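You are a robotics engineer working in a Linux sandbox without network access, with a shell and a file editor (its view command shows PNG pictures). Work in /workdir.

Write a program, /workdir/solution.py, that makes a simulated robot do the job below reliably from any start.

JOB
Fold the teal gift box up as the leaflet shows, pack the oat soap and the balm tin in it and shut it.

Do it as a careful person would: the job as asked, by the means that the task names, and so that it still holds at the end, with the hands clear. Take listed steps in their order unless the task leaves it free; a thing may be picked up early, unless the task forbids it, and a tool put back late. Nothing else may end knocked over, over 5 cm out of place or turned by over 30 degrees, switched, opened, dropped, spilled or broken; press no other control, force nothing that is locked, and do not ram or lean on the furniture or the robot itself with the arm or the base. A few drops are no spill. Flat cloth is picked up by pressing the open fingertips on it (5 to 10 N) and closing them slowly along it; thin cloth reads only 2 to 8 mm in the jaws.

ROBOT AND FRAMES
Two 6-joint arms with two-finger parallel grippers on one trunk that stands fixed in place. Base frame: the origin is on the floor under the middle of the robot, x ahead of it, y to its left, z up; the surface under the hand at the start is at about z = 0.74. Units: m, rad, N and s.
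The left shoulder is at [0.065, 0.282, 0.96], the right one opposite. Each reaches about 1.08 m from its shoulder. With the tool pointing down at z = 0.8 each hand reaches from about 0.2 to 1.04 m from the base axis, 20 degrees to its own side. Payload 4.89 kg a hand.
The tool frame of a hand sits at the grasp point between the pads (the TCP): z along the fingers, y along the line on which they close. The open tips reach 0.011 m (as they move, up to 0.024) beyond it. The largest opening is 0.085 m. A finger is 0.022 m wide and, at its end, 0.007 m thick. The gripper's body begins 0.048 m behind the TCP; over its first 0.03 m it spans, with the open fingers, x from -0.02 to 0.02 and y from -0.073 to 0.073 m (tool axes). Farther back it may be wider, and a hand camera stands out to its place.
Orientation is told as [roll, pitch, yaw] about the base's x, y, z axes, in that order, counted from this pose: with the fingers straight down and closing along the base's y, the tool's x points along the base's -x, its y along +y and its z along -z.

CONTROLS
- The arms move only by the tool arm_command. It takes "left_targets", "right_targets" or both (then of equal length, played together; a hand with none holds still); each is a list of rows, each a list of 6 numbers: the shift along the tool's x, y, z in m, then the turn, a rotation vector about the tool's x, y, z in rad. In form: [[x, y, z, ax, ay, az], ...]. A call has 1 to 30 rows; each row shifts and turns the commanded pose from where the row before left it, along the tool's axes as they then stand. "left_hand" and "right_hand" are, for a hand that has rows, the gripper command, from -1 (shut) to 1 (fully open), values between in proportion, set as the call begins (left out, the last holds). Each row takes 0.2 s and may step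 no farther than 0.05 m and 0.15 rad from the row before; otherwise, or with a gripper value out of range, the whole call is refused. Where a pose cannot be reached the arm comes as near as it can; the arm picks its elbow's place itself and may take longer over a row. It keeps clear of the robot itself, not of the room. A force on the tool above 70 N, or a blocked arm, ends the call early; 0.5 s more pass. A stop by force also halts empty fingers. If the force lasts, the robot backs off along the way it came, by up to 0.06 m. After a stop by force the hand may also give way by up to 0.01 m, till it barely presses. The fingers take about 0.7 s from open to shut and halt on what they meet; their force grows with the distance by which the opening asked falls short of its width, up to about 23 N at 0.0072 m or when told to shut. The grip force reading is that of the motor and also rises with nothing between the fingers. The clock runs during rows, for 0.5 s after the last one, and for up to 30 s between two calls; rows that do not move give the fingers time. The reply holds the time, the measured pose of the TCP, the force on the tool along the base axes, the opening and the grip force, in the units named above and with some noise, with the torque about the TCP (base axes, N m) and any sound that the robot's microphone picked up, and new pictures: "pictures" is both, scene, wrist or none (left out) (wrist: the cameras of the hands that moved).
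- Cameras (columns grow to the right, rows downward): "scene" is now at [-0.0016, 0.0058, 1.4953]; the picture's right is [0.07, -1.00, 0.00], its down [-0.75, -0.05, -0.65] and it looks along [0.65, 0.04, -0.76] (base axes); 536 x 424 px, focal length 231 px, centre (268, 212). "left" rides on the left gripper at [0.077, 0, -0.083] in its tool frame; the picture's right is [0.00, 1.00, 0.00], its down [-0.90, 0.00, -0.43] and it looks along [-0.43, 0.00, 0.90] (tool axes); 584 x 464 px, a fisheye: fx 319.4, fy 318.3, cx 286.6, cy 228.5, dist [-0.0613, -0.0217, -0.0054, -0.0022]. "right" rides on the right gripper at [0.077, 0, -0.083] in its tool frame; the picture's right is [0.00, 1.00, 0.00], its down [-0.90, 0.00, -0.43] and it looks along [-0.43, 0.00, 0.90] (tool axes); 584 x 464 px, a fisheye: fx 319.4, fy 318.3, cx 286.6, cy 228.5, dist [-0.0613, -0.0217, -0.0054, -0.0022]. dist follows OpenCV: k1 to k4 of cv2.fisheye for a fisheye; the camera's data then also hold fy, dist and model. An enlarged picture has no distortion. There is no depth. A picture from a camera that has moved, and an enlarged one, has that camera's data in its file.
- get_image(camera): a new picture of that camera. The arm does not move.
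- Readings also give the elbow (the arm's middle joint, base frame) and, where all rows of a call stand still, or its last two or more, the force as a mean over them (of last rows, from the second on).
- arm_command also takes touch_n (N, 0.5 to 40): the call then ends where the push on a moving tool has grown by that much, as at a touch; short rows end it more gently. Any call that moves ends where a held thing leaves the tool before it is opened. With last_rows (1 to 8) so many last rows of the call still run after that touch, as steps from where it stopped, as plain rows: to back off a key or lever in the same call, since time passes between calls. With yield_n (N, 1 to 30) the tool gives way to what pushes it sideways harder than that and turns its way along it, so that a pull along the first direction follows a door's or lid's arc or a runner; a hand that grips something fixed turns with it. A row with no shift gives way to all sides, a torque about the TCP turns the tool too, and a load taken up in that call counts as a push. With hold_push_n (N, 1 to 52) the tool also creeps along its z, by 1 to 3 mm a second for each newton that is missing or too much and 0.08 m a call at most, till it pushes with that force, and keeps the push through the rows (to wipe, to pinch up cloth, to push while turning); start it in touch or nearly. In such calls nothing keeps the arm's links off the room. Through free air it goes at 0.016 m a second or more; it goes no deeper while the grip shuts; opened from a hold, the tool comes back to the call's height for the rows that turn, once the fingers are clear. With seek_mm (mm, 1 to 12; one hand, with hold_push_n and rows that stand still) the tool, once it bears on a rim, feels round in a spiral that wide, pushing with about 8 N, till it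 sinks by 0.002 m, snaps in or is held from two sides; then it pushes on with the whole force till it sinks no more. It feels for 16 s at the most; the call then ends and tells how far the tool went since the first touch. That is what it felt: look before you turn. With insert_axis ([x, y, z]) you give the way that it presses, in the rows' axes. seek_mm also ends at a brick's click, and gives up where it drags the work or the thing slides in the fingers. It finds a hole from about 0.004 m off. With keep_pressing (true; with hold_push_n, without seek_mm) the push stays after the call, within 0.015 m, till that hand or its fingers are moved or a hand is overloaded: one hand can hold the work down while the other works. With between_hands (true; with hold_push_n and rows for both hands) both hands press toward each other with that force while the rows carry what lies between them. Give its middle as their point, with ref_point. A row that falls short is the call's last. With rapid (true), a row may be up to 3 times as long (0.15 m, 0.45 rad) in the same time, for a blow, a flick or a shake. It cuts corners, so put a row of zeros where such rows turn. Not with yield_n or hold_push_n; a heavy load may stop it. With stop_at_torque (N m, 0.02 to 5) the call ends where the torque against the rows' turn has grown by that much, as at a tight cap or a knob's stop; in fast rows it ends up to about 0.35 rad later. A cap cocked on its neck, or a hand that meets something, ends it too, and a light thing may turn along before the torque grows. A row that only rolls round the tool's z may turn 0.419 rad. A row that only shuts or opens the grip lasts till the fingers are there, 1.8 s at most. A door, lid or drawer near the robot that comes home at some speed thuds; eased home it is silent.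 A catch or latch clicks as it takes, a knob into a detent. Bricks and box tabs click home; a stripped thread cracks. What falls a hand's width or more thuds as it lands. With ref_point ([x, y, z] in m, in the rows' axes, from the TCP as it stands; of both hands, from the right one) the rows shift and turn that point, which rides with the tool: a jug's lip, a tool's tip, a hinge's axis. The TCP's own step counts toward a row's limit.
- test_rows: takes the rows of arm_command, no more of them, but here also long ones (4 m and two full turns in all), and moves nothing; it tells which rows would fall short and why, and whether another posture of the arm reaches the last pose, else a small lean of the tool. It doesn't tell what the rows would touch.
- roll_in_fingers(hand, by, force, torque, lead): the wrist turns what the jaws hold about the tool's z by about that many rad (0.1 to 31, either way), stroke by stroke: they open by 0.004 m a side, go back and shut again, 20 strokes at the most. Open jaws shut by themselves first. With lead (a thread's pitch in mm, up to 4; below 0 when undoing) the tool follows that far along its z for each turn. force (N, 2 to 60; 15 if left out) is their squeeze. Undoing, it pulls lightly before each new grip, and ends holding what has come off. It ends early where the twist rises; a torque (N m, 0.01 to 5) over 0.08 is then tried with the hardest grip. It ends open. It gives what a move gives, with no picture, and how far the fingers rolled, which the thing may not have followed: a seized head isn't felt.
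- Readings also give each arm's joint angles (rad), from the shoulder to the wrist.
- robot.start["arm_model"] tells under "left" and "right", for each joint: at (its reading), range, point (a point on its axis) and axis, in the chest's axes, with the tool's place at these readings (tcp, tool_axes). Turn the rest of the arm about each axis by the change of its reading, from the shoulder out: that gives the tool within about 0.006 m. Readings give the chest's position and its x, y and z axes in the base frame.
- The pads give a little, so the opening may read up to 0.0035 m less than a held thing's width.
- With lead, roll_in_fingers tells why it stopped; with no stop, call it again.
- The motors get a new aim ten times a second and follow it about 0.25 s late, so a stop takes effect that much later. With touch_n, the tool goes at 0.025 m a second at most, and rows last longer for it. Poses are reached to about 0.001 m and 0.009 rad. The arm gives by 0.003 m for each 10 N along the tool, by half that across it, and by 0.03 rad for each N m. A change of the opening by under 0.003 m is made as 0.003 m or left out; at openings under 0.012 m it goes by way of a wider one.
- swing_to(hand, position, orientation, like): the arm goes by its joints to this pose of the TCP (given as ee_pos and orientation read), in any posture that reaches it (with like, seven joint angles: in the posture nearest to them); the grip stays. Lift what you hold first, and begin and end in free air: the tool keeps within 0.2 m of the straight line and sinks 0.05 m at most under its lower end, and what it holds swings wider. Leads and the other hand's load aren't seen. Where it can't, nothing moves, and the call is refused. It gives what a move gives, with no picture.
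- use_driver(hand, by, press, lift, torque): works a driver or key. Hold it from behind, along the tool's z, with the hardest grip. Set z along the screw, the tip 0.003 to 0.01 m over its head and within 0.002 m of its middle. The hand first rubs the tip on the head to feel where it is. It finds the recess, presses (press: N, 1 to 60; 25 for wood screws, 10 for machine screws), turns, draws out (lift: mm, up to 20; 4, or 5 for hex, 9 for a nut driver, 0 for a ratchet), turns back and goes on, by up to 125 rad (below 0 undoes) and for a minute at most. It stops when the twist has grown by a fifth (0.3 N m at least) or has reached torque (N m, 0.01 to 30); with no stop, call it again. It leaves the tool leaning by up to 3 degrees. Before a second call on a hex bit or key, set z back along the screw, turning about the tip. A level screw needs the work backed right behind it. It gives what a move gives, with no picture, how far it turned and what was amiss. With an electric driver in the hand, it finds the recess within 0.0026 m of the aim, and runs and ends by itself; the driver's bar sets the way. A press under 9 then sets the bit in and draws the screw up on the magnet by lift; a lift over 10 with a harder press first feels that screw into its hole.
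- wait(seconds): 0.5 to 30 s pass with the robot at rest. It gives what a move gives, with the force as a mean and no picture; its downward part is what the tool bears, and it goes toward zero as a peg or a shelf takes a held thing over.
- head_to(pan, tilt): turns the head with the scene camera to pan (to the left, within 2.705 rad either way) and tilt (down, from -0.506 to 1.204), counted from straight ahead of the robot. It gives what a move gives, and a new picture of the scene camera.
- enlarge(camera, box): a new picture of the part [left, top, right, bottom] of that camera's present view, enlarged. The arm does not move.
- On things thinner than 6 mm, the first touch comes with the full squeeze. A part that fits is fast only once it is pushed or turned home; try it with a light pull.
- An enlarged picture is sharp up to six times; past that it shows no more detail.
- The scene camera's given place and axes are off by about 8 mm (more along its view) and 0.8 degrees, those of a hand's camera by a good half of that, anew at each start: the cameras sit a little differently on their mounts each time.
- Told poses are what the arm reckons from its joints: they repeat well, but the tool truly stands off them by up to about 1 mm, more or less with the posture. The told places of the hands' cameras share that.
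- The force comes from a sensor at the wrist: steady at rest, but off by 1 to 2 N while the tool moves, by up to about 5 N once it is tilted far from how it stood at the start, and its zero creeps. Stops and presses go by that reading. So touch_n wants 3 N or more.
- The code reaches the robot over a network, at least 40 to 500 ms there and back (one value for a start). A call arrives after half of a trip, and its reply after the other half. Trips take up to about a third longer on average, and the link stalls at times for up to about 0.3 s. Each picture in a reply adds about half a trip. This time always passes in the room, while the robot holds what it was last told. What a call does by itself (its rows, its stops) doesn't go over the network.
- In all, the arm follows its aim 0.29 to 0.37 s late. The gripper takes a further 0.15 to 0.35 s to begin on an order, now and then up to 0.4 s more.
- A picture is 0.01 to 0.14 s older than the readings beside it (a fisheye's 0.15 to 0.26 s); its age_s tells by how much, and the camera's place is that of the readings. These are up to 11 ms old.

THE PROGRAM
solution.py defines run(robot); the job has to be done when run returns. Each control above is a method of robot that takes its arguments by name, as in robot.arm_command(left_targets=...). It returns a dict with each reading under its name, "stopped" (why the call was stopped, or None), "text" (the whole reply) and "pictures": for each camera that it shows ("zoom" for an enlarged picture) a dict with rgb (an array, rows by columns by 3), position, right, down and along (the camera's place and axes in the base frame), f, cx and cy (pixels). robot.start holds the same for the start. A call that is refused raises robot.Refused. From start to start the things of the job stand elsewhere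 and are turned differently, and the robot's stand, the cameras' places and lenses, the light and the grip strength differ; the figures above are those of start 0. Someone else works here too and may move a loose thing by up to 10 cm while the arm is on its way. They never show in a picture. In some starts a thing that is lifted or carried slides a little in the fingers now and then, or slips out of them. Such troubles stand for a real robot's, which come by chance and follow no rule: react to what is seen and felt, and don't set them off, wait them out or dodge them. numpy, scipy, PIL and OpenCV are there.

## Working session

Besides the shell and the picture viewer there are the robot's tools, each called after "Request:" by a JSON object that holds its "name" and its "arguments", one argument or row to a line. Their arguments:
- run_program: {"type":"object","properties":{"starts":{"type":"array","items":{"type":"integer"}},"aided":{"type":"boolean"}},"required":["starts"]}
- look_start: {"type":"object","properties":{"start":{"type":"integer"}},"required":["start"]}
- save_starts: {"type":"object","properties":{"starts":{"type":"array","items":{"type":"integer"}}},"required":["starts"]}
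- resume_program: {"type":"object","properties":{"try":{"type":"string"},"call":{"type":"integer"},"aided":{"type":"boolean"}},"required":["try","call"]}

Start 0 reads:
clock: 0.0
left_ee_pos: [0.5428, 0.3042, 1.058]
left_orientation: [0.0, 0.0, 0.0]
left_contact_force: [0.0, 0.0, 0.0]
left_torque: [0.0, 0.0, 0.0]
left_grip_width: 0.0853
left_gripper_force: 0.0
left_joint angles: [-0.038, -0.01, 0.0, 1.799, 1.789, 1.571, -0.038]
left_elbow: [0.056, 0.4131, 1.385]
right_ee_pos: [0.691, -0.2539, 0.9972]
right_orientation: [0.0, 0.002, 0.0]
right_contact_force: [0.0, 0.0, 0.0]
right_torque: [0.0, 0.0, 0.0]
right_grip_width: 0.0853
right_gripper_force: 0.0
right_joint angles: [0.051, 0.394, 0.0, 1.468, 1.862, 1.571, 0.051]
right_elbow: [0.223, -0.4049, 1.352]
chest position: [-0.0, 0.0002, 0.9599]
chest axes: [[1.0, -0.0002, 0.0], [0.0002, 1.0, 0.0], [0.0, 0.0, 1.0]]
head pan, tilt: [0.068, 0.859]
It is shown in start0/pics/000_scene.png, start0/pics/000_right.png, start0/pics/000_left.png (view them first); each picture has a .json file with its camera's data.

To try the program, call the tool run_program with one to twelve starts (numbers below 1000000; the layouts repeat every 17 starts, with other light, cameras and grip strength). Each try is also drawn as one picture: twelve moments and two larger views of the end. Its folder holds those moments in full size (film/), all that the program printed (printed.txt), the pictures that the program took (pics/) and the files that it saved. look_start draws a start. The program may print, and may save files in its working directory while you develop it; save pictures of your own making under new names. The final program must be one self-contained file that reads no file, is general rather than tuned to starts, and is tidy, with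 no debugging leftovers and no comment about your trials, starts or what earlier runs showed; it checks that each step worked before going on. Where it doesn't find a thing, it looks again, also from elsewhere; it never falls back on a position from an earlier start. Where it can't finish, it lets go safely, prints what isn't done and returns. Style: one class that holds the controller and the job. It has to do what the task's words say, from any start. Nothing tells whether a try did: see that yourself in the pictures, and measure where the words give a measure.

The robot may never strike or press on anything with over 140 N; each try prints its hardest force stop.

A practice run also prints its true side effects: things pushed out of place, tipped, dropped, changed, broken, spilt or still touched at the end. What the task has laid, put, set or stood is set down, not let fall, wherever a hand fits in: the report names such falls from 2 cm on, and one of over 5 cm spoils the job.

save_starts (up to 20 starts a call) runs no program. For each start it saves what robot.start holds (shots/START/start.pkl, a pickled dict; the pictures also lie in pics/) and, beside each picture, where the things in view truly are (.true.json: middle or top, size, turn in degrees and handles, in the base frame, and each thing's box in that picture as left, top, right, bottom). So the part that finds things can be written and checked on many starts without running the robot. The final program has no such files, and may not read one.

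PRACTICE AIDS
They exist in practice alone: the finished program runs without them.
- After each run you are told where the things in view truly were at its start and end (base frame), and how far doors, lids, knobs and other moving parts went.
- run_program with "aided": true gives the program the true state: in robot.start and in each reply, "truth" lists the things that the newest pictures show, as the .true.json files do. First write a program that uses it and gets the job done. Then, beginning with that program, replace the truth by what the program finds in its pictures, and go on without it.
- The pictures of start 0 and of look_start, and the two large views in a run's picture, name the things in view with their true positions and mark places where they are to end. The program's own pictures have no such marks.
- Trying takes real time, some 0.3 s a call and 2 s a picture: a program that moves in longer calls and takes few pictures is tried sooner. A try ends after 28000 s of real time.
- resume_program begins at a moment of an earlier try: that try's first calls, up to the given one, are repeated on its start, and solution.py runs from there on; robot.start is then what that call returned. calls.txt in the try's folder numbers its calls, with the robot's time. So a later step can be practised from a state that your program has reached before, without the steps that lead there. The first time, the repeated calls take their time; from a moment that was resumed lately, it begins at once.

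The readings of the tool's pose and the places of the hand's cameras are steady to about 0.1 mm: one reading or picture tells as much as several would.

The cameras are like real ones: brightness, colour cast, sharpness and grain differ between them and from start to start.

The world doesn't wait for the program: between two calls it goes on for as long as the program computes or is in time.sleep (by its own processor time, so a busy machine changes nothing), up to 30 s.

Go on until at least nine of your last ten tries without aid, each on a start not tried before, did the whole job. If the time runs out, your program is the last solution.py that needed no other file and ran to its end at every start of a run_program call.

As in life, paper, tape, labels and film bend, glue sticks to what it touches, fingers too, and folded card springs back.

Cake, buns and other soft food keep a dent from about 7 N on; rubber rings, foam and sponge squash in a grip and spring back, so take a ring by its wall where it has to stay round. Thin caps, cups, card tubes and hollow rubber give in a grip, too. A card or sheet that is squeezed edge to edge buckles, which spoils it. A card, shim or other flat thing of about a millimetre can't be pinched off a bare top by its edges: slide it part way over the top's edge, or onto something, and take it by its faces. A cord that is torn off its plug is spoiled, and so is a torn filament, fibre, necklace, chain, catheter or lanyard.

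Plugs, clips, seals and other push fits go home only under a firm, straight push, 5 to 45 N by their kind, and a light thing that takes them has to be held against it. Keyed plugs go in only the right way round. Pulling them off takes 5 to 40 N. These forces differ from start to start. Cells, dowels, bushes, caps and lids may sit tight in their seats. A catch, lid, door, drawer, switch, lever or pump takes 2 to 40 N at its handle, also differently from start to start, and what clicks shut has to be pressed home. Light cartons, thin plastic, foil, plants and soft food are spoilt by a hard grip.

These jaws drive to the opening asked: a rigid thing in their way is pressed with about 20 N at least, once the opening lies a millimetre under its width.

```bash
cd /workdir; ls -laR . | head -50; cat start0/pics/*.json; nproc; free -g; python3 -c "import sys, numpy, scipy, cv2; print(sys.version, numpy.__version__, scipy.__version__, cv2.__version__)"; pip list 2>/dev/null
```

```text
.:
total 16
drwxr-xr-x  4 agent agent 4096 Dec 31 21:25 .
drwxr-xr-x 22 root  root  4096 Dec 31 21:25 ..
drwxr-xr-x  2 agent agent 4096 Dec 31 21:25 pics
drwxr-xr-x  3 agent agent 4096 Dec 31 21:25 start0

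./pics:
total 8
drwxr-xr-x 2 agent agent 4096 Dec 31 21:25 .
drwxr-xr-x 4 agent agent 4096 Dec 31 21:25 ..

./start0:
total 12
drwxr-xr-x 3 agent agent 4096 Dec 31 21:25 .
drwxr-xr-x 4 agent agent 4096 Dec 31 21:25 ..
drwxr-xr-x 2 agent agent 4096 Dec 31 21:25 pics

./start0/pics:
total 1100
drwxr-xr-x 2 agent agent   4096 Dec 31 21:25 .
drwxr-xr-x 3 agent agent   4096 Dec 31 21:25 ..
-rw-r--r-- 1 agent agent    275 Jan  1  1970 000_left.json
-rw-r--r-- 1 agent agent 375062 Jan  1  1970 000_left.png
-rw-r--r-- 1 agent agent    275 Jan  1  1970 000_right.json
-rw-r--r-- 1 agent agent 364843 Jan  1  1970 000_right.png
-rw-r--r-- 1 agent agent    199 Jan  1  1970 000_scene.json
-rw-r--r-- 1 agent agent 360172 Jan  1  1970 000_scene.png
{"position": [0.4663, 0.3035, 1.1407], "right": [0.0014, 1.0, 0.0006], "down": [0.9026, -0.0015, 0.4306], "along": [0.4306, -0.0001, -0.9026], "f": 319.4, "cx": 286.6, "cy": 228.5, "fy": 318.3, "dist": [-0.0613, -0.0217, -0.0054, -0.0022], "model": "fisheye", "age_s": 0.183}{"position": [0.6142, -0.2548, 1.0808], "right": [0.0017, 1.0, 0.0014], "down": [0.9031, -0.0021, 0.4295], "along": [0.4295, 0.0005, -0.9031], "f": 319.4, "cx": 286.6, "cy": 228.5, "fy": 318.3, "dist": [-0.0613, -0.0217, -0.0054, -0.0022], "model": "fisheye", "age_s": 0.191}{"position": [-0.0016, 0.0058, 1.4953], "right": [0.0682, -0.9977, 0.0], "down": [-0.7549, -0.0516, -0.6538], "along": [0.6523, 0.0446, -0.7566], "f": 231.3, "cx": 268.0, "cy": 212.0, "age_s": 0.111}2
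               total        used        free      shared  buff/cache   available
Mem:               3           0           3           0           0           3
Swap:              0           0           0
3.13.15 (main, Aug  5 2026, 12:25:43) [GCC 15.3.0] 2.3.5 1.16.1 4.12.0
```

View /workdir/start0/pics/000_scene.png

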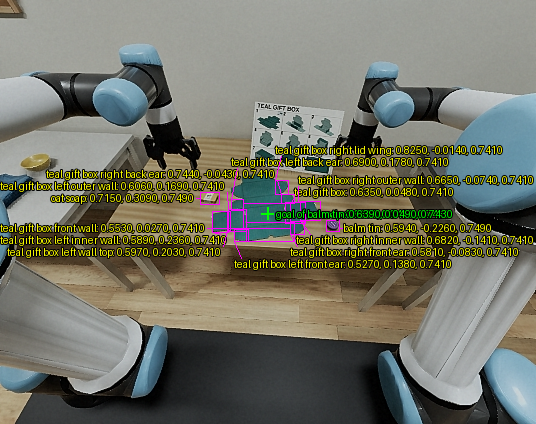

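View /workdir/start0/pics/000_right.png

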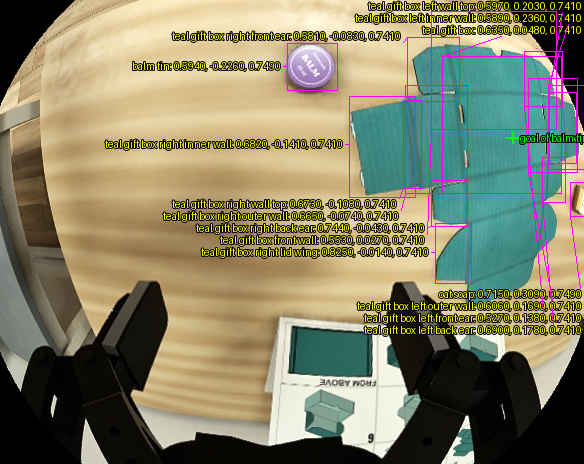

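View /workdir/start0/pics/000_left.png

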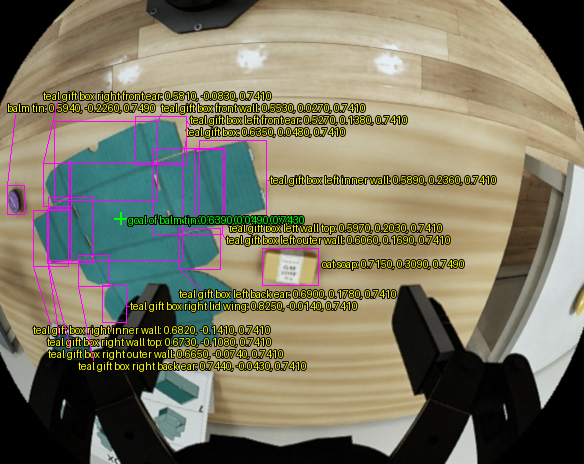

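Request:
{"name": "save_starts", "arguments": {
  "starts": [0,1,2,3,4,5,6,7,8,9,10,11,12,13,14,15,16]
}}

```text
shots/0: start.pkl, pics/000_scene.true.json, pics/000_right.true.json, pics/000_left.true.json
shots/1: start.pkl, pics/000_scene.true.json, pics/000_right.true.json, pics/000_left.true.json
shots/2: start.pkl, pics/000_scene.true.json, pics/000_right.true.json, pics/000_left.true.json
shots/3: start.pkl, pics/000_scene.true.json, pics/000_right.true.json, pics/000_left.true.json
shots/4: start.pkl, pics/000_scene.true.json, pics/000_right.true.json, pics/000_left.true.json
shots/5: start.pkl, pics/000_scene.true.json, pics/000_right.true.json, pics/000_left.true.json
shots/6: start.pkl, pics/000_scene.true.json, pics/000_right.true.json, pics/000_left.true.json
shots/7: start.pkl, pics/000_scene.true.json, pics/000_right.true.json, pics/000_left.true.json
shots/8: start.pkl, pics/000_scene.true.json, pics/000_right.true.json, pics/000_left.true.json
shots/9: start.pkl, pics/000_scene.true.json, pics/000_right.true.json, pics/000_left.true.json
shots/10: start.pkl, pics/000_scene.true.json, pics/000_right.true.json, pics/000_left.true.json
shots/11: start.pkl, pics/000_scene.true.json, pics/000_right.true.json, pics/000_left.true.json
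shots/12: start.pkl, pics/000_scene.true.json, pics/000_right.true.json, pics/000_left.true.json
shots/13: start.pkl, pics/000_scene.true.json, pics/000_right.true.json, pics/000_left.true.json
shots/14: start.pkl, pics/000_scene.true.json, pics/000_right.true.json, pics/000_left.true.json
shots/15: start.pkl, pics/000_scene.true.json, pics/000_right.true.json, pics/000_left.true.json
shots/16: start.pkl, pics/000_scene.true.json, pics/000_right.true.json, pics/000_left.true.json
```

```bash
cd /workdir; cat > solution.py <<'EOF'
import numpy as np
def run(robot):
    print({k:v for k,v in robot.start.items() if k not in ('pictures',)})
    r = robot.enlarge(camera='scene', box=[240,85,360,190])
    print(r['text'])
    r = robot.enlarge(camera='scene', box=[245,95,305,140])
    r = robot.enlarge(camera='scene', box=[295,100,355,145])
    r = robot.enlarge(camera='scene', box=[245,128,305,173])
    r = robot.enlarge(camera='scene', box=[290,133,350,178])
    r = robot.enlarge(camera='scene', box=[190,165,350,260])
    r = robot.enlarge(camera='left', box=[20,100,300,330])
    r = robot.enlarge(camera='right', box=[330,30,584,300])
    print(r)
EOF
```

```text
(no output)
```

Request:
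{"name": "run_program", "arguments": {
  "starts": [0],
  "aided": true
}}

```text
start 0: the program ran to its end; ended at 2 s after 8 calls; force stops 0; side effects: none; picture: runs/002_start0/film.png
truly, at the start (base frame, m): teal gift box middle [0.635, 0.048, 0.741], turned -76.0 degrees; oat soap middle [0.715, 0.309, 0.749], turned 82.0 degrees; teal gift box inside top [0.639, 0.049, 0.743], turned -76.0 degrees; balm tin middle [0.594, -0.226, 0.749], turned 32.0 degrees; teal gift box right inner wall middle [0.682, -0.141, 0.741], turned to 0.0 degrees (shut 90.0, open 0.0); teal gift box right wall top middle [0.673, -0.108, 0.741], turned to 0.0 degrees (shut 90.0, open 0.0); teal gift box right outer wall middle [0.665, -0.074, 0.741], turned to -0.0 degrees (shut 90.0, open 0.0); teal gift box right front ear middle [0.581, -0.083, 0.741], turned to -0.0 degrees (shut 90.0, open 0.0); teal gift box left inner wall middle [0.589, 0.236, 0.741], turned to 0.0 degrees (shut 90.0, open 0.0); teal gift box right back ear middle [0.744, -0.043, 0.741], turned to 0.0 degrees (shut 90.0, open 0.0); teal gift box left wall top middle [0.597, 0.203, 0.741], turned to 0.0 degrees (shut 90.0, open 0.0); teal gift box left outer wall middle [0.606, 0.169, 0.741], turned to -0.0 degrees (shut 90.0, open 0.0); teal gift box left front ear middle [0.527, 0.138, 0.741], turned to -0.0 degrees (shut 90.0, open 0.0); teal gift box left back ear middle [0.69, 0.178, 0.741], turned to 0.0 degrees (shut 90.0, open 0.0); teal gift box right lid wing middle [0.825, -0.014, 0.741], turned to 0.0 degrees (shut 90.0, open 0.0); teal gift box front wall middle [0.553, 0.027, 0.741], turned to 0.0 degrees (shut 90.0, open 0.0)
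truly, at the end (base frame, m): teal gift box middle [0.635, 0.048, 0.741], turned -76.0 degrees; oat soap middle [0.715, 0.309, 0.749], turned 82.0 degrees; teal gift box inside top [0.639, 0.049, 0.743], turned -76.0 degrees; balm tin middle [0.594, -0.226, 0.749], turned 32.0 degrees; teal gift box right inner wall middle [0.682, -0.141, 0.741], turned to 0.0 degrees (shut 90.0, open 0.0); teal gift box right wall top middle [0.673, -0.108, 0.741], turned to 0.0 degrees (shut 90.0, open 0.0); teal gift box right outer wall middle [0.665, -0.074, 0.741], turned to -0.0 degrees (shut 90.0, open 0.0); teal gift box right front ear middle [0.581, -0.083, 0.741], turned to -0.0 degrees (shut 90.0, open 0.0); teal gift box left inner wall middle [0.589, 0.236, 0.741], turned to 0.0 degrees (shut 90.0, open 0.0); teal gift box right back ear middle [0.744, -0.043, 0.741], turned to 0.0 degrees (shut 90.0, open 0.0); teal gift box left wall top middle [0.597, 0.203, 0.741], turned to 0.0 degrees (shut 90.0, open 0.0); teal gift box left outer wall middle [0.606, 0.169, 0.741], turned to -0.0 degrees (shut 90.0, open 0.0); teal gift box left front ear middle [0.527, 0.138, 0.741], turned to -0.0 degrees (shut 90.0, open 0.0); teal gift box left back ear middle [0.69, 0.178, 0.741], turned to 0.0 degrees (shut 90.0, open 0.0); teal gift box right lid wing middle [0.825, -0.014, 0.741], turned to 0.0 degrees (shut 90.0, open 0.0); teal gift box front wall middle [0.553, 0.027, 0.741], turned to 0.0 degrees (shut 90.0, open 0.0)
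truly, parts that move: teal gift box right inner wall turns from 90 (shut) to 0 (open) degrees: 0 at the start, 0 to 0 on the way, 0 at the end; teal gift box right wall top turns from 90 (shut) to 0 (open) degrees: 0 at the start, 0 to 0 on the way, 0 at the end; teal gift box right outer wall turns from 90 (shut) to 0 (open) degrees: -0 at the start, -0 to -0 on the way, -0 at the end; teal gift box right front ear turns from 90 (shut) to 0 (open) degrees: -0 at the start, -0 to -0 on the way, -0 at the end; teal gift box left inner wall turns from 90 (shut) to 0 (open) degrees: 0 at the start, 0 to 0 on the way, 0 at the end; teal gift box right back ear turns from 90 (shut) to 0 (open) degrees: 0 at the start, 0 to 0 on the way, 0 at the end; teal gift box left wall top turns from 90 (shut) to 0 (open) degrees: 0 at the start, 0 to 0 on the way, 0 at the end; teal gift box left outer wall turns from 90 (shut) to 0 (open) degrees: -0 at the start, -0 to -0 on the way, -0 at the end
.203, 0.741], 'moves': 'turns', 'axis': [0.97, 0.24, 0.0], 'pivot': [0.598, 0.199, 0.741], 'now': 0.0, 'shut_open': [90.0, 0.0]}, {'name': 'teal gift box left outer wall', 'centre': [0.606, 0.169, 0.741], 'moves': 'turns', 'axis': [0.97, 0.24, 0.0], 'pivot': [0.613, 0.138, 0.741], 'now': -0.0, 'shut_open': [90.0, 0.0]}, {'name': 'teal gift box left front ear', 'centre': [0.527, 0.138, 0.741], 'handles': [[0.526, 0.157, 0.741]], 'moves': 'turns', 'axis': [0.97, 0.24, 0.0], 'pivot': [0.53, 0.114, 0.741], 'now': -0.0, 'shut_open': [90.0, 0.0]}, {'name': 'teal gift box left back ear', 'centre': [0.69, 0.178, 0.741], 'handles': [[0.682, 0.195, 0.741]], 'moves': 'turns', 'axis': [0.97, 0.24, 0.0], 'pivot': [0.698, 0.155, 0.741], 'now': 0.0, 'shut_open': [90.0, 0.0]}, {'name': 'teal gift box right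 lid wing', 'centre': [0.825, -0.014, 0.741], 'handles': [[0.841, -0.034, 0.741]], 'moves': 'turns', 'axis': [-0.97, -0.24, 0.0], 'pivot': [0.818, 0.008, 0.741], 'now': 0.0, 'shut_open': [90.0, 0.0]}, {'name': 'teal gift box front wall', 'centre': [0.553, 0.027, 0.741], 'moves': 'turns', 'axis': [-0.24, 0.97, 0.0], 'pivot': [0.583, 0.035, 0.741], 'now': 0.0, 'shut_open': [90.0, 0.0]}], 'pictures': {'zoom': {'position': array([ 0.6143, -0.2547,  1.0808]), 'right': array([0.0015, 1.    , 0.0014]), 'down': array([ 0.9031, -0.0019,  0.4295]), 'along': array([ 4.295e-01,  6.000e-04, -9.031e-01]), 'f': 225.9, 'cx': 99.3, 'cy': 484.3, 'age_s': 0.204, 'rgb': array([[[ 98,  78,  47],
        [ 97,  77,  46],
        [ 97,  77,  45],
        ...,
        [176, 149, 105],
        [174, 147, 103],
        [171, 144, 101]],

       [[203, 178, 141],
        [199, 175, 137],
        [198, 174, 136],
        ...,
        [168, 141,  98],
        [167, 140,  97],
        [167, 139,  98]],

       [[182, 154, 112],
        [179, 152, 110],
        [177, 150, 108],
        ...,
        [173, 146, 106],
        [171, 145, 105],
        [174, 147, 107]],

       ...,

       [[175, 152, 107],
        [174, 151, 106],
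        [175, 152, 107],
        ...,
        [ 75,  69,  54],
        [ 73,  67,  53],
        [ 71,  65,  51]],

       [[172, 148, 104],
        [173, 149, 105],
        [174, 151, 106],
        ...,
        [ 74,  68,  54],
        [ 74,  68,  53],
        [ 69,  63,  49]],

       [[167, 142, 100],
        [167, 143,  99],
        [167, 143,  98],
        ...,
        [ 75,  68,  54],
        [ 73,  66,  52],
        [ 69,  62,  48]]], shape=(584, 584, 3), dtype=uint8)}}}
```

```bash
cd /workdir; ls -R runs shots/0; cat runs/002_start0/calls.txt; cat shots/0/pics/000_scene.true.json | python3 -c "
import json,sys
d=json.load(sys.stdin)
for t in (d if isinstance(d,list) else d.items()): print(t)"; head -c 3000 runs/002_start0/printed.txt
```

```text
runs:
002_start0

runs/002_start0:
calls.txt
film
film.png
pics
printed.txt
solution.py

runs/002_start0/film:
00_0s.png
01_0s.png
02_0s.png
03_0s.png
04_0s.png
05_0s.png
06_2s.png
07_2s.png
08_2s.png
09_2s.png
10_2s.png
11_2s.png

runs/002_start0/pics:
000_left.json
000_left.png
000_right.json
000_right.png
000_scene.json
000_scene.png
001_zoom.json
001_zoom.png
002_zoom.json
002_zoom.png
003_zoom.json
003_zoom.png
004_zoom.json
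004_zoom.png
005_zoom.json
005_zoom.png
006_zoom.json
006_zoom.png
007_zoom.json
007_zoom.png
008_zoom.json
008_zoom.png

shots/0:
pics
start.pkl

shots/0/pics:
000_left.json
000_left.png
000_left.true.json
000_right.json
000_right.png
000_right.true.json
000_scene.json
000_scene.png
000_scene.true.json
1 0.1 s enlarge
2 0.4 s enlarge
3 0.7 s enlarge
4 0.9 s enlarge
5 1.1 s enlarge
6 1.4 s enlarge
7 1.7 s enlarge
8 1.9 s enlarge
('time_s', 0.0)
('things', [{'name': 'teal gift box', 'centre': [0.635, 0.048, 0.741], 'size': [0.186, 0.108, 0.003], 'yaw': -76.0, 'tilt': 0, 'foot_top_z': [0.74, 0.743], 'box': [243, 203, 290, 228]}, {'name': 'oat soap', 'centre': [0.715, 0.309, 0.749], 'size': [0.074, 0.046, 0.019], 'yaw': 82.0, 'tilt': 0, 'foot_top_z': [0.74, 0.759], 'box': [200, 192, 219, 204]}, {'name': 'teal gift box inside', 'top': [0.639, 0.049, 0.743], 'size': [0.142, 0.081], 'yaw': -76.0}, {'name': 'balm tin', 'centre': [0.594, -0.226, 0.749], 'size': [0.048, 0.048, 0.019], 'yaw': 32.0, 'tilt': 0, 'foot_top_z': [0.74, 0.759], 'box': [326, 220, 339, 231]}, {'name': 'teal gift box right inner wall', 'centre': [0.682, -0.141, 0.741], 'handles': [[0.687, -0.164, 0.741]], 'moves': 'turns', 'axis': [-0.97, -0.24, 0.0], 'pivot': [0.674, -0.111, 0.741], 'now': 0.0, 'shut_open': [90.0, 0.0], 'box': [300, 201, 320, 220]}, {'name': 'teal gift box right wall top', 'centre': [0.673, -0.108, 0.741], 'moves': 'turns', 'axis': [-0.97, -0.24, 0.0], 'pivot': [0.673, -0.104, 0.741], 'now': 0.0, 'shut_open': [90.0, 0.0]}, {'name': 'teal gift box right outer wall', 'centre': [0.665, -0.074, 0.741], 'moves': 'turns', 'axis': [-0.97, -0.24, 0.0], 'pivot': [0.658, -0.043, 0.741], 'now': -0.0, 'shut_open': [90.0, 0.0], 'box': [285, 202, 305, 223]}, {'name': 'teal gift box right front ear', 'centre':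 [0.581, -0.083, 0.741], 'handles': [[0.589, -0.1, 0.741]], 'moves': 'turns', 'axis': [-0.97, -0.24, 0.0], 'pivot': [0.573, -0.06, 0.741], 'now': -0.0, 'shut_open': [90.0, 0.0], 'box': [290, 221, 304, 234]}, {'name': 'teal gift box left inner wall', 'centre': [0.589, 0.236, 0.741], 'handles': [[0.584, 0.259, 0.741]], 'moves': 'turns', 'axis': [0.97, 0.24, 0.0], 'pivot': [0.597, 0.206, 0.741], 'now': 0.0, 'shut_open': [90.0, 0.0], 'box': [212, 211, 228, 232]}, {'name': 'teal gift box right back ear', 'centre': [0.744, -0.043, 0.741], 'handles': [[0.745, -0.061, 0.741]], 'moves': 'turns', 'axis': [-0.97, -0.24, 0.0], 'pivot': [0.741, -0.019, 0.741], 'now': 0.0, 'shut_open': [90.0, 0.0], 'box': [281, 194, 294, 203]}, {'name': 'teal gift box left wall top', 'centre': [0.597, 0.203, 0.741], 'moves': 'turns', 'axis': [0.97, 0.24, 0.0], 'pivot': [0.598, 0.199, 0.741], 'now': 0.0, 'shut_open': [90.0, 0.0], 'box': [227, 211, 230, 230]}, {'name': 'teal gift box left outer wall', 'centre': [0.606, 0.169, 0.741], 'moves': 'turns', 'axis': [0.97, 0.24, 0.0], 'pivot': [0.613, 0.138, 0.741], 'now': -0.0, 'shut_open': [90.0, 0.0], 'box': [228, 209, 246, 231]}, {'name': 'teal gift box left front ear', 'centre': [0.527, 0.138, 0.741], 'handles': [[0.526, 0.157, 0.741]], 'moves': 'turns', 'axis': [0.97, 0.24, 0.0], 'pivot': [0.53, 0.114, 0.741], 'now': -0.0, 'shut_open': [90.0, 0.0], 'box': [234, 229, 248, 241]}, {'name': 'teal gift box left back ear', 'centre': [0.69, 0.178, 0.741], 'handles': [[0.682, 0.195, 0.741]], 'moves': 'turns', 'axis': [0.97, 0.24, 0.0], 'pivot': [0.698, 0.155, 0.741], 'now': 0.0, 'shut_open': [90.0, 0.0], 'box': [231, 199, 243, 210]}, {'name': 'teal gift box right lid wing', 'centre': [0.825, -0.014, 0.741], 'handles': [[0.841, -0.034, 0.741]], 'moves': 'turns',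 'axis': [-0.97, -0.24, 0.0], 'pivot': [0.818, 0.008, 0.741], 'now': 0.0, 'shut_open': [90.0, 0.0], 'box': [275, 180, 288, 194]}, {'name': 'teal gift box front wall', 'centre': [0.553, 0.027, 0.741], 'moves': 'turns', 'axis': [-0.24, 0.97, 0.0], 'pivot': [0.583, 0.035, 0.741], 'now': 0.0, 'shut_open': [90.0, 0.0], 'box': [246, 222, 294, 241]}])
{'stopped': None, 'text': 'clock: 0.0\nleft_ee_pos: [0.5428, 0.3042, 1.058]\nleft_orientation: [0.0, 0.0, 0.0]\nleft_contact_force: [0.0, 0.0, 0.0]\nleft_torque: [0.0, 0.0, 0.0]\nleft_grip_width: 0.0853\nleft_gripper_force: 0.0\nleft_joint angles: [-0.038, -0.01, 0.0, 1.799, 1.789, 1.571, -0.038]\nleft_elbow: [0.056, 0.4131, 1.385]\nright_ee_pos: [0.691, -0.2539, 0.9972]\nright_orientation: [0.0, 0.002, 0.0]\nright_contact_force: [0.0, 0.0, 0.0]\nright_torque: [0.0, 0.0, 0.0]\nright_grip_width: 0.0853\nright_gripper_force: 0.0\nright_joint angles: [0.051, 0.394, 0.0, 1.468, 1.862, 1.571, 0.051]\nright_elbow: [0.223, -0.4049, 1.352]\nchest position: [-0.0, 0.0002, 0.9599]\nchest axes: [[1.0, -0.0002, 0.0], [0.0002, 1.0, 0.0], [0.0, 0.0, 1.0]]\nhead pan, tilt: [0.068, 0.859]', 'clock': 0.0, 'left_ee_pos': [0.5428, 0.3042, 1.058], 'left_orientation': [0.0, 0.0, 0.0], 'left_contact_force': [0.0, 0.0, 0.0], 'left_torque': [0.0, 0.0, 0.0], 'left_grip_width': 0.0853, 'left_gripper_force': 0.0, 'left_joint angles': [-0.038, -0.01, 0.0, 1.799, 1.789, 1.571, -0.038], 'left_elbow': [0.056, 0.4131, 1.385], 'right_ee_pos': [0.691, -0.2539, 0.9972], 'right_orientation': [0.0, 0.002, 0.0], 'right_contact_force': [0.0, 0.0, 0.0], 'right_torque': [0.0, 0.0, 0.0], 'right_grip_width': 0.0853, 'right_gripper_force': 0.0, 'right_joint angles': [0.051, 0.394, 0.0, 1.468, 1.862, 1.571, 0.051], 'right_elbow': [0.223, -0.4049, 1.352], 'chest position': [-0.0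, 0.0002, 0.9599], 'chest axes': [[1.0, -0.0002, 0.0], [0.0002, 1.0, 0.0], [0.0, 0.0, 1.0]], 'head pan, tilt': [0.068, 0.859], 'truth': [{'name': 'teal gift box', 'centre': [0.635, 0.048, 0.741], 'size': [0.186, 0.108, 0.003], 'yaw': -76.0, 'tilt': 0, 'foot_top_z': [0.74, 0.743]}, {'name': 'oat soap', 'centre': [0.715, 0.309, 0.749], 'size': [0.074, 0.046, 0.019], 'yaw': 82.0, 'tilt': 0, 'foot_top_z': [0.74, 0.759]}, {'name': 'teal gift box inside', 'top': [0.639, 0.049, 0.743], 'size': [0.142, 0.081], 'yaw': -76.0}, {'name': 'balm tin', 'centre': [0.594, -0.226, 0.749], 'size': [0.048, 0.048, 0.019], 'yaw': 32.0, 'tilt': 0, 'foot_top_z': [0.74, 0.759]}, {'name': 'teal gift box right inner wall', 'centre': [0.682, -0.141, 0.741], 'handles': [[0.687, -0.164, 0.741]], 'moves': 'turns', 'axis': [-0.97, -0.24, 0.0], 'pivot': [0.674, -0.111, 0.741], 'now': 0.0, 'shut_open': [90.0, 0.0]}, {'name': 'teal gift box right wall top', 'centre': [0.673, -0.108, 0.741], 'moves': 'turns', 'axis': [-0.97, -0.24, 0.0], 'pivot': [0.673, -0.104, 0.741], 'now': 0.0, 'shut_open': [90.0, 0.0]}, {'name': 'teal gift box right outer wall', 'centre': [0.665, -0.074, 0.741], 'moves': 'turns', 'axis': [-0.97, -0.24, 0.0], 'pivot': [0.658, -0.043, 0.741], 'now': -0.0, 'shut_open': [90.0, 0.0]}, {'name': 'teal gift box right front ear', 'centre': [0.581, -0.083, 0.741], 'handles': [[0.589, -0.1, 0.741]], 'moves': 'turns', 'axis': [-0.97, -0.24, 0.0], 'pivot': [0.573, -0.06, 0.741], 'now': -0.0, 'shut_open': [90.0, 0.0]}, {'name': 'teal gift box le
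```

View /workdir/runs/002_start0/pics/001_zoom.png

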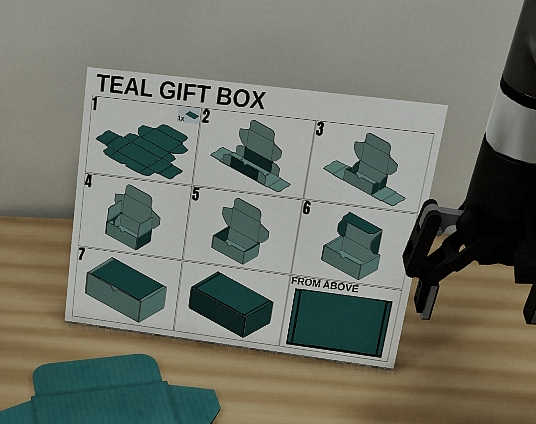

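View /workdir/runs/002_start0/film.png

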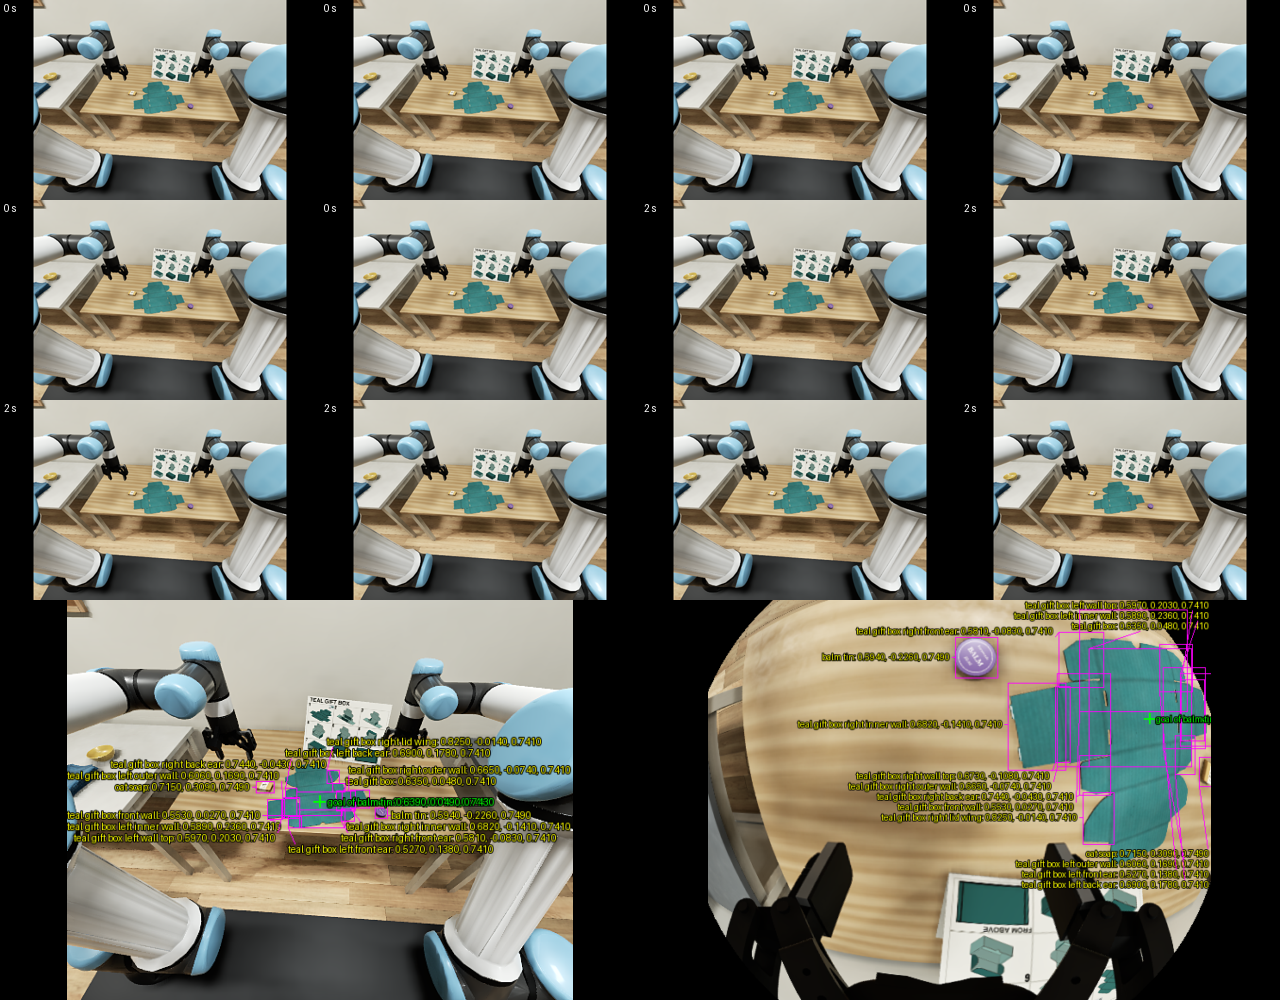

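View /workdir/runs/002_start0/pics/007_zoom.png

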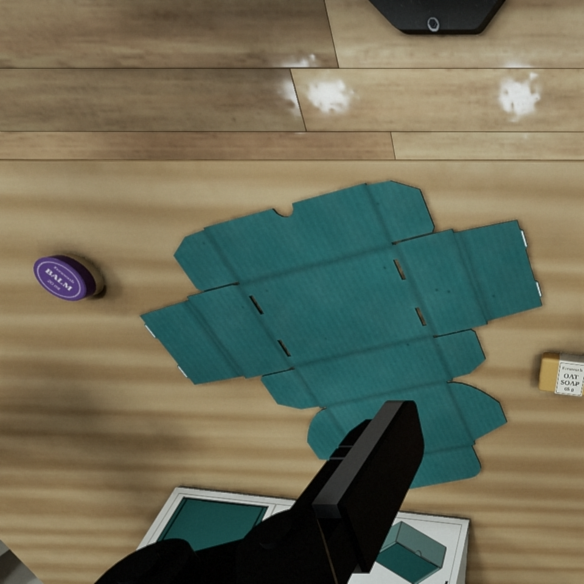

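```bash
cd /workdir; python3 -c "
from PIL import Image
ims=[Image.open(f'runs/002_start0/pics/00{i}_zoom.png') for i in (2,3,4,5)]
W=Image.new('RGB',(1072,848))
for k,im in enumerate(ims): W.paste(im,((k%2)*536,(k//2)*424))
W.save('pics/leaf.png')
W=Image.new('RGB',(6*330,3*260))
for s in range(17):
    im=Image.open(f'shots/{s}/pics/000_scene.png').crop((120,60,450,320))
    W.paste(im,((s%6)*330,(s//6)*260))
W.save('pics/all.png')
"
python3 - <<'EOF'
import json,pickle,numpy as np
for s in range(17):
    d={}
    for c in ('scene','left','right'):
        for t in json.load(open(f'/workdir/shots/{s}/pics/000_{c}.true.json'))['things']:
            d[t['name']]=t
    st=pickle.load(open(f'/workdir/shots/{s}/start.pkl','rb'))
    print(s, [ (n,d[n]['centre'],d[n]['size'],d[n]['yaw']) for n in d if 'size' in d[n] and 'centre' in d[n]], st['left_ee_pos'], st['right_ee_pos'], st['chest position'], len(d))
print(st.keys()); print(st['arm_model'])
EOF
```

```text
0 [('teal gift box', [0.635, 0.048, 0.741], [0.186, 0.108, 0.003], -76.0), ('oat soap', [0.715, 0.309, 0.749], [0.074, 0.046, 0.019], 82.0), ('balm tin', [0.594, -0.226, 0.749], [0.048, 0.048, 0.019], 32.0)] [0.5428, 0.3042, 1.058] [0.691, -0.2539, 0.9972] [-0.0, 0.0002, 0.9599] 16
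1 [('teal gift box', [0.781, -0.038, 0.741], [0.186, 0.108, 0.003], 97.0), ('oat soap', [0.73, 0.273, 0.749], [0.074, 0.046, 0.019], -83.0), ('balm tin', [0.654, -0.319, 0.749], [0.048, 0.048, 0.019], 116.0)] [0.6359, 0.3006, 1.0801] [0.6935, -0.3726, 0.9916] [0.0, -0.0, 0.96] 16
2 [('teal gift box', [0.751, -0.061, 0.741], [0.186, 0.108, 0.003], -58.0), ('oat soap', [0.823, 0.315, 0.749], [0.074, 0.046, 0.019], 169.0), ('balm tin', [0.784, -0.42, 0.749], [0.048, 0.048, 0.019], -17.0)] [0.4054, 0.5894, 1.0212] [0.6603, -0.32, 1.0057] [0.0, 0.0002, 0.9599] 12
3 [('teal gift box', [0.607, 0.072, 0.741], [0.186, 0.108, 0.003], -122.0), ('oat soap', [0.835, 0.294, 0.749], [0.074, 0.046, 0.019], 167.0), ('balm tin', [0.736, -0.237, 0.749], [0.048, 0.048, 0.019], 42.0)] [0.6923, 0.336, 1.0552] [0.6935, -0.2036, 1.0129] [-0.0, 0.0001, 0.9597] 16
4 [('teal gift box', [0.794, 0.013, 0.741], [0.186, 0.108, 0.003], 46.0), ('oat soap', [0.821, 0.349, 0.749], [0.074, 0.046, 0.019], -71.0), ('balm tin', [0.705, -0.275, 0.749], [0.048, 0.048, 0.019], -135.0)] [0.7141, 0.2772, 0.9806] [0.7261, -0.3459, 0.9871] [0.0, 0.0, 0.96] 16
5 [('teal gift box', [0.708, 0.06, 0.741], [0.186, 0.108, 0.003], -96.0), ('oat soap', [0.799, 0.409, 0.749], [0.074, 0.046, 0.019], -53.0), ('balm tin', [0.663, -0.238, 0.749], [0.048, 0.048, 0.019], -10.0)] [0.6584, 0.3707, 1.081] [0.5242, -0.1978, 1.0647] [0.0, 0.0001, 0.96] 15
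6 [('teal gift box', [0.664, -0.005, 0.741], [0.186, 0.108, 0.003], 67.0), ('oat soap', [0.601, 0.225, 0.749], [0.074, 0.046, 0.019], -53.0), ('balm tin', [0.717, -0.369, 0.749], [0.048, 0.048, 0.019], -147.0)] [0.5409, 0.1475, 1.0002] [0.6914, -0.2678, 0.98] [0.0002, 0.0, 0.96] 16
7 [('teal gift box', [0.747, -0.127, 0.741], [0.186, 0.108, 0.003], -58.0), ('oat soap', [0.791, 0.344, 0.749], [0.074, 0.046, 0.019], 28.0), ('balm tin', [0.735, -0.386, 0.749], [0.048, 0.048, 0.019], -60.0)] [0.539, 0.1547, 1.0603] [0.5792, -0.3542, 1.0572] [0.0, -0.0, 0.9601] 15
8 [('teal gift box', [0.763, 0.07, 0.741], [0.186, 0.108, 0.003], -48.0), ('oat soap', [0.81, 0.407, 0.749], [0.074, 0.046, 0.019], -165.0), ('balm tin', [0.721, -0.202, 0.749], [0.048, 0.048, 0.019], -149.0)] [0.6095, 0.2742, 0.9857] [0.6225, -0.1695, 1.0522] [-0.0001, 0.0002, 0.9601] 16
9 [('teal gift box', [0.731, 0.087, 0.741], [0.186, 0.108, 0.003], -157.0), ('oat soap', [0.713, 0.389, 0.749], [0.074, 0.046, 0.019], -112.0), ('balm tin', [0.628, -0.284, 0.749], [0.048, 0.048, 0.019], -92.0)] [0.6434, 0.4357, 1.0486] [0.6129, -0.173, 1.0271] [0.0001, 0.0001, 0.96] 16
10 [('teal gift box', [0.676, -0.154, 0.741], [0.186, 0.108, 0.003], -40.0), ('oat soap', [0.782, 0.267, 0.749], [0.074, 0.046, 0.019], 169.0), ('balm tin', [0.587, -0.351, 0.749], [0.048, 0.048, 0.019], 59.0)] [0.6609, 0.2181, 1.021] [0.5273, -0.3383, 0.9758] [0.0001, 0.0002, 0.96] 16
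11 [('teal gift box', [0.728, 0.119, 0.741], [0.186, 0.108, 0.003], -74.0), ('oat soap', [0.607, 0.388, 0.749], [0.074, 0.046, 0.019], -78.0), ('balm tin', [0.77, -0.168, 0.749], [0.048, 0.048, 0.019], -34.0)] [0.5527, 0.404, 0.9837] [0.5507, -0.1047, 1.0204] [-0.0001, 0.0001, 0.96] 16
12 [('teal gift box', [0.684, -0.056, 0.741], [0.186, 0.108, 0.003], -74.0), ('oat soap', [0.82, 0.281, 0.749], [0.074, 0.046, 0.019], -22.0), ('balm tin', [0.919, -0.249, 0.749], [0.048, 0.048, 0.019], -51.0)] [0.6473, 0.2117, 1.0694] [0.5716, -0.253, 1.0687] [0.0001, 0.0002, 0.9601] 16
13 [('teal gift box', [0.625, -0.059, 0.741], [0.186, 0.108, 0.003], -86.0), ('oat soap', [0.769, 0.23, 0.749], [0.074, 0.046, 0.019], -104.0), ('balm tin', [0.658, -0.347, 0.749], [0.048, 0.048, 0.019], -82.0)] [0.6367, 0.2372, 0.9959] [0.6211, -0.3705, 1.0002] [-0.0001, 0.0, 0.96] 16
14 [('teal gift box', [0.719, 0.005, 0.741], [0.186, 0.108, 0.003], 74.0), ('oat soap', [0.678, 0.362, 0.749], [0.074, 0.046, 0.019], 166.0), ('balm tin', [0.61, -0.336, 0.749], [0.048, 0.048, 0.019], 110.0)] [0.5738, 0.2524, 1.0792] [0.6262, -0.2917, 1.051] [0.0001, -0.0001, 0.96] 16
15 [('teal gift box', [0.686, 0.082, 0.741], [0.186, 0.108, 0.003], -103.0), ('oat soap', [0.843, 0.288, 0.749], [0.074, 0.046, 0.019], -70.0), ('balm tin', [0.653, -0.281, 0.749], [0.048, 0.048, 0.019], 107.0)] [0.6324, 0.2844, 1.0661] [0.5739, -0.2121, 1.0753] [-0.0001, 0.0001, 0.96] 16
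16 [('teal gift box', [0.628, -0.134, 0.741], [0.186, 0.108, 0.003], -57.0), ('oat soap', [0.576, 0.099, 0.749], [0.074, 0.046, 0.019], -44.0), ('balm tin', [0.637, -0.394, 0.749], [0.048, 0.048, 0.019], 87.0)] [0.6012, 0.106, 0.9747] [0.5243, -0.3907, 1.0572] [-0.0002, 0.0, 0.96] 16
dict_keys(['stopped', 'text', 'clock', 'left_ee_pos', 'left_orientation', 'left_contact_force', 'left_torque', 'left_grip_width', 'left_gripper_force', 'left_joint angles', 'left_elbow', 'right_ee_pos', 'right_orientation', 'right_contact_force', 'right_torque', 'right_grip_width', 'right_gripper_force', 'right_joint angles', 'right_elbow', 'chest position', 'chest axes', 'head pan, tilt', 'pictures', 'arm_model'])
{'left': {'at': [0.30945, 0.35046, 0.0, 1.59226, 1.94273, 1.57062, 0.3091], 'range': [[-2.96706, 2.96706], [-1.65806, 1.95477], [0.0, 0.0], [0.03491, 2.86234], [-1.15192, 4.76475], [-2.96706, 2.96706], [-3.05433, 3.05433]], 'point': [[0.06, 0.42, 0.0], [0.018, 0.2886, 0.0], [0.018, 0.2886, 0.0], [0.1968, 0.3689, 0.3992], [0.5447, 0.2577, 0.2567], [0.506, 0.1367, 0.2567], [0.6012, 0.1062, 0.1567]], 'axis': [[0.0, 0.0, -1.0], [0.3046, 0.9525, 0.0], [0.0, 0.0, 0.0], [0.3046, 0.9525, 0.0], [-0.3046, -0.9525, 0.0], [0.9525, -0.3046, 0.0], [0.0001, 0.0002, 1.0]], 'slides': [False, False, False, False, False, False, False], 'tcp': [0.6012, 0.1062, 0.0147], 'tool_axes': [[-1.0, 0.0004, 0.0001], [0.0004, 1.0, -0.0002], [-0.0001, -0.0002, -1.0]]}, 'right': {'at': [-0.22881, -0.08866, 0.0, 1.87588, 1.78896, 1.57184, -0.22899], 'range': [[-2.96706, 2.96706], [-1.65806, 1.95477], [0.0, 0.0], [0.03491, 2.86234], [-1.15192, 4.76475], [-2.96706, 2.96706], [-3.05433, 3.05433]], 'point': [[0.06, -0.42, 0.0], [0.0913, -0.2856, 0.0], [0.0913, -0.2856, 0.0], [0.025, -0.4047, 0.4233], [0.3978, -0.4915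, 0.3391], [0.4266, -0.3678, 0.3391], [0.5242, -0.3906, 0.2393]], 'axis': [[0.0, 0.0, 1.0], [0.2268, 0.9739, 0.0], [0.0, 0.0, 0.0], [0.2268, 0.9739, 0.0], [-0.2268, -0.9739, 0.0], [-0.9739, 0.2268, -0.0016], [0.0013, -0.0014, -1.0]], 'slides': [False, False, False, False, False, False, False], 'tcp': [0.5243, -0.3908, 0.0972], 'tool_axes': [[-1.0, -0.0001, -0.0013], [-0.0001, 1.0, -0.0014], [0.0013, -0.0014, -1.0]]}}
```

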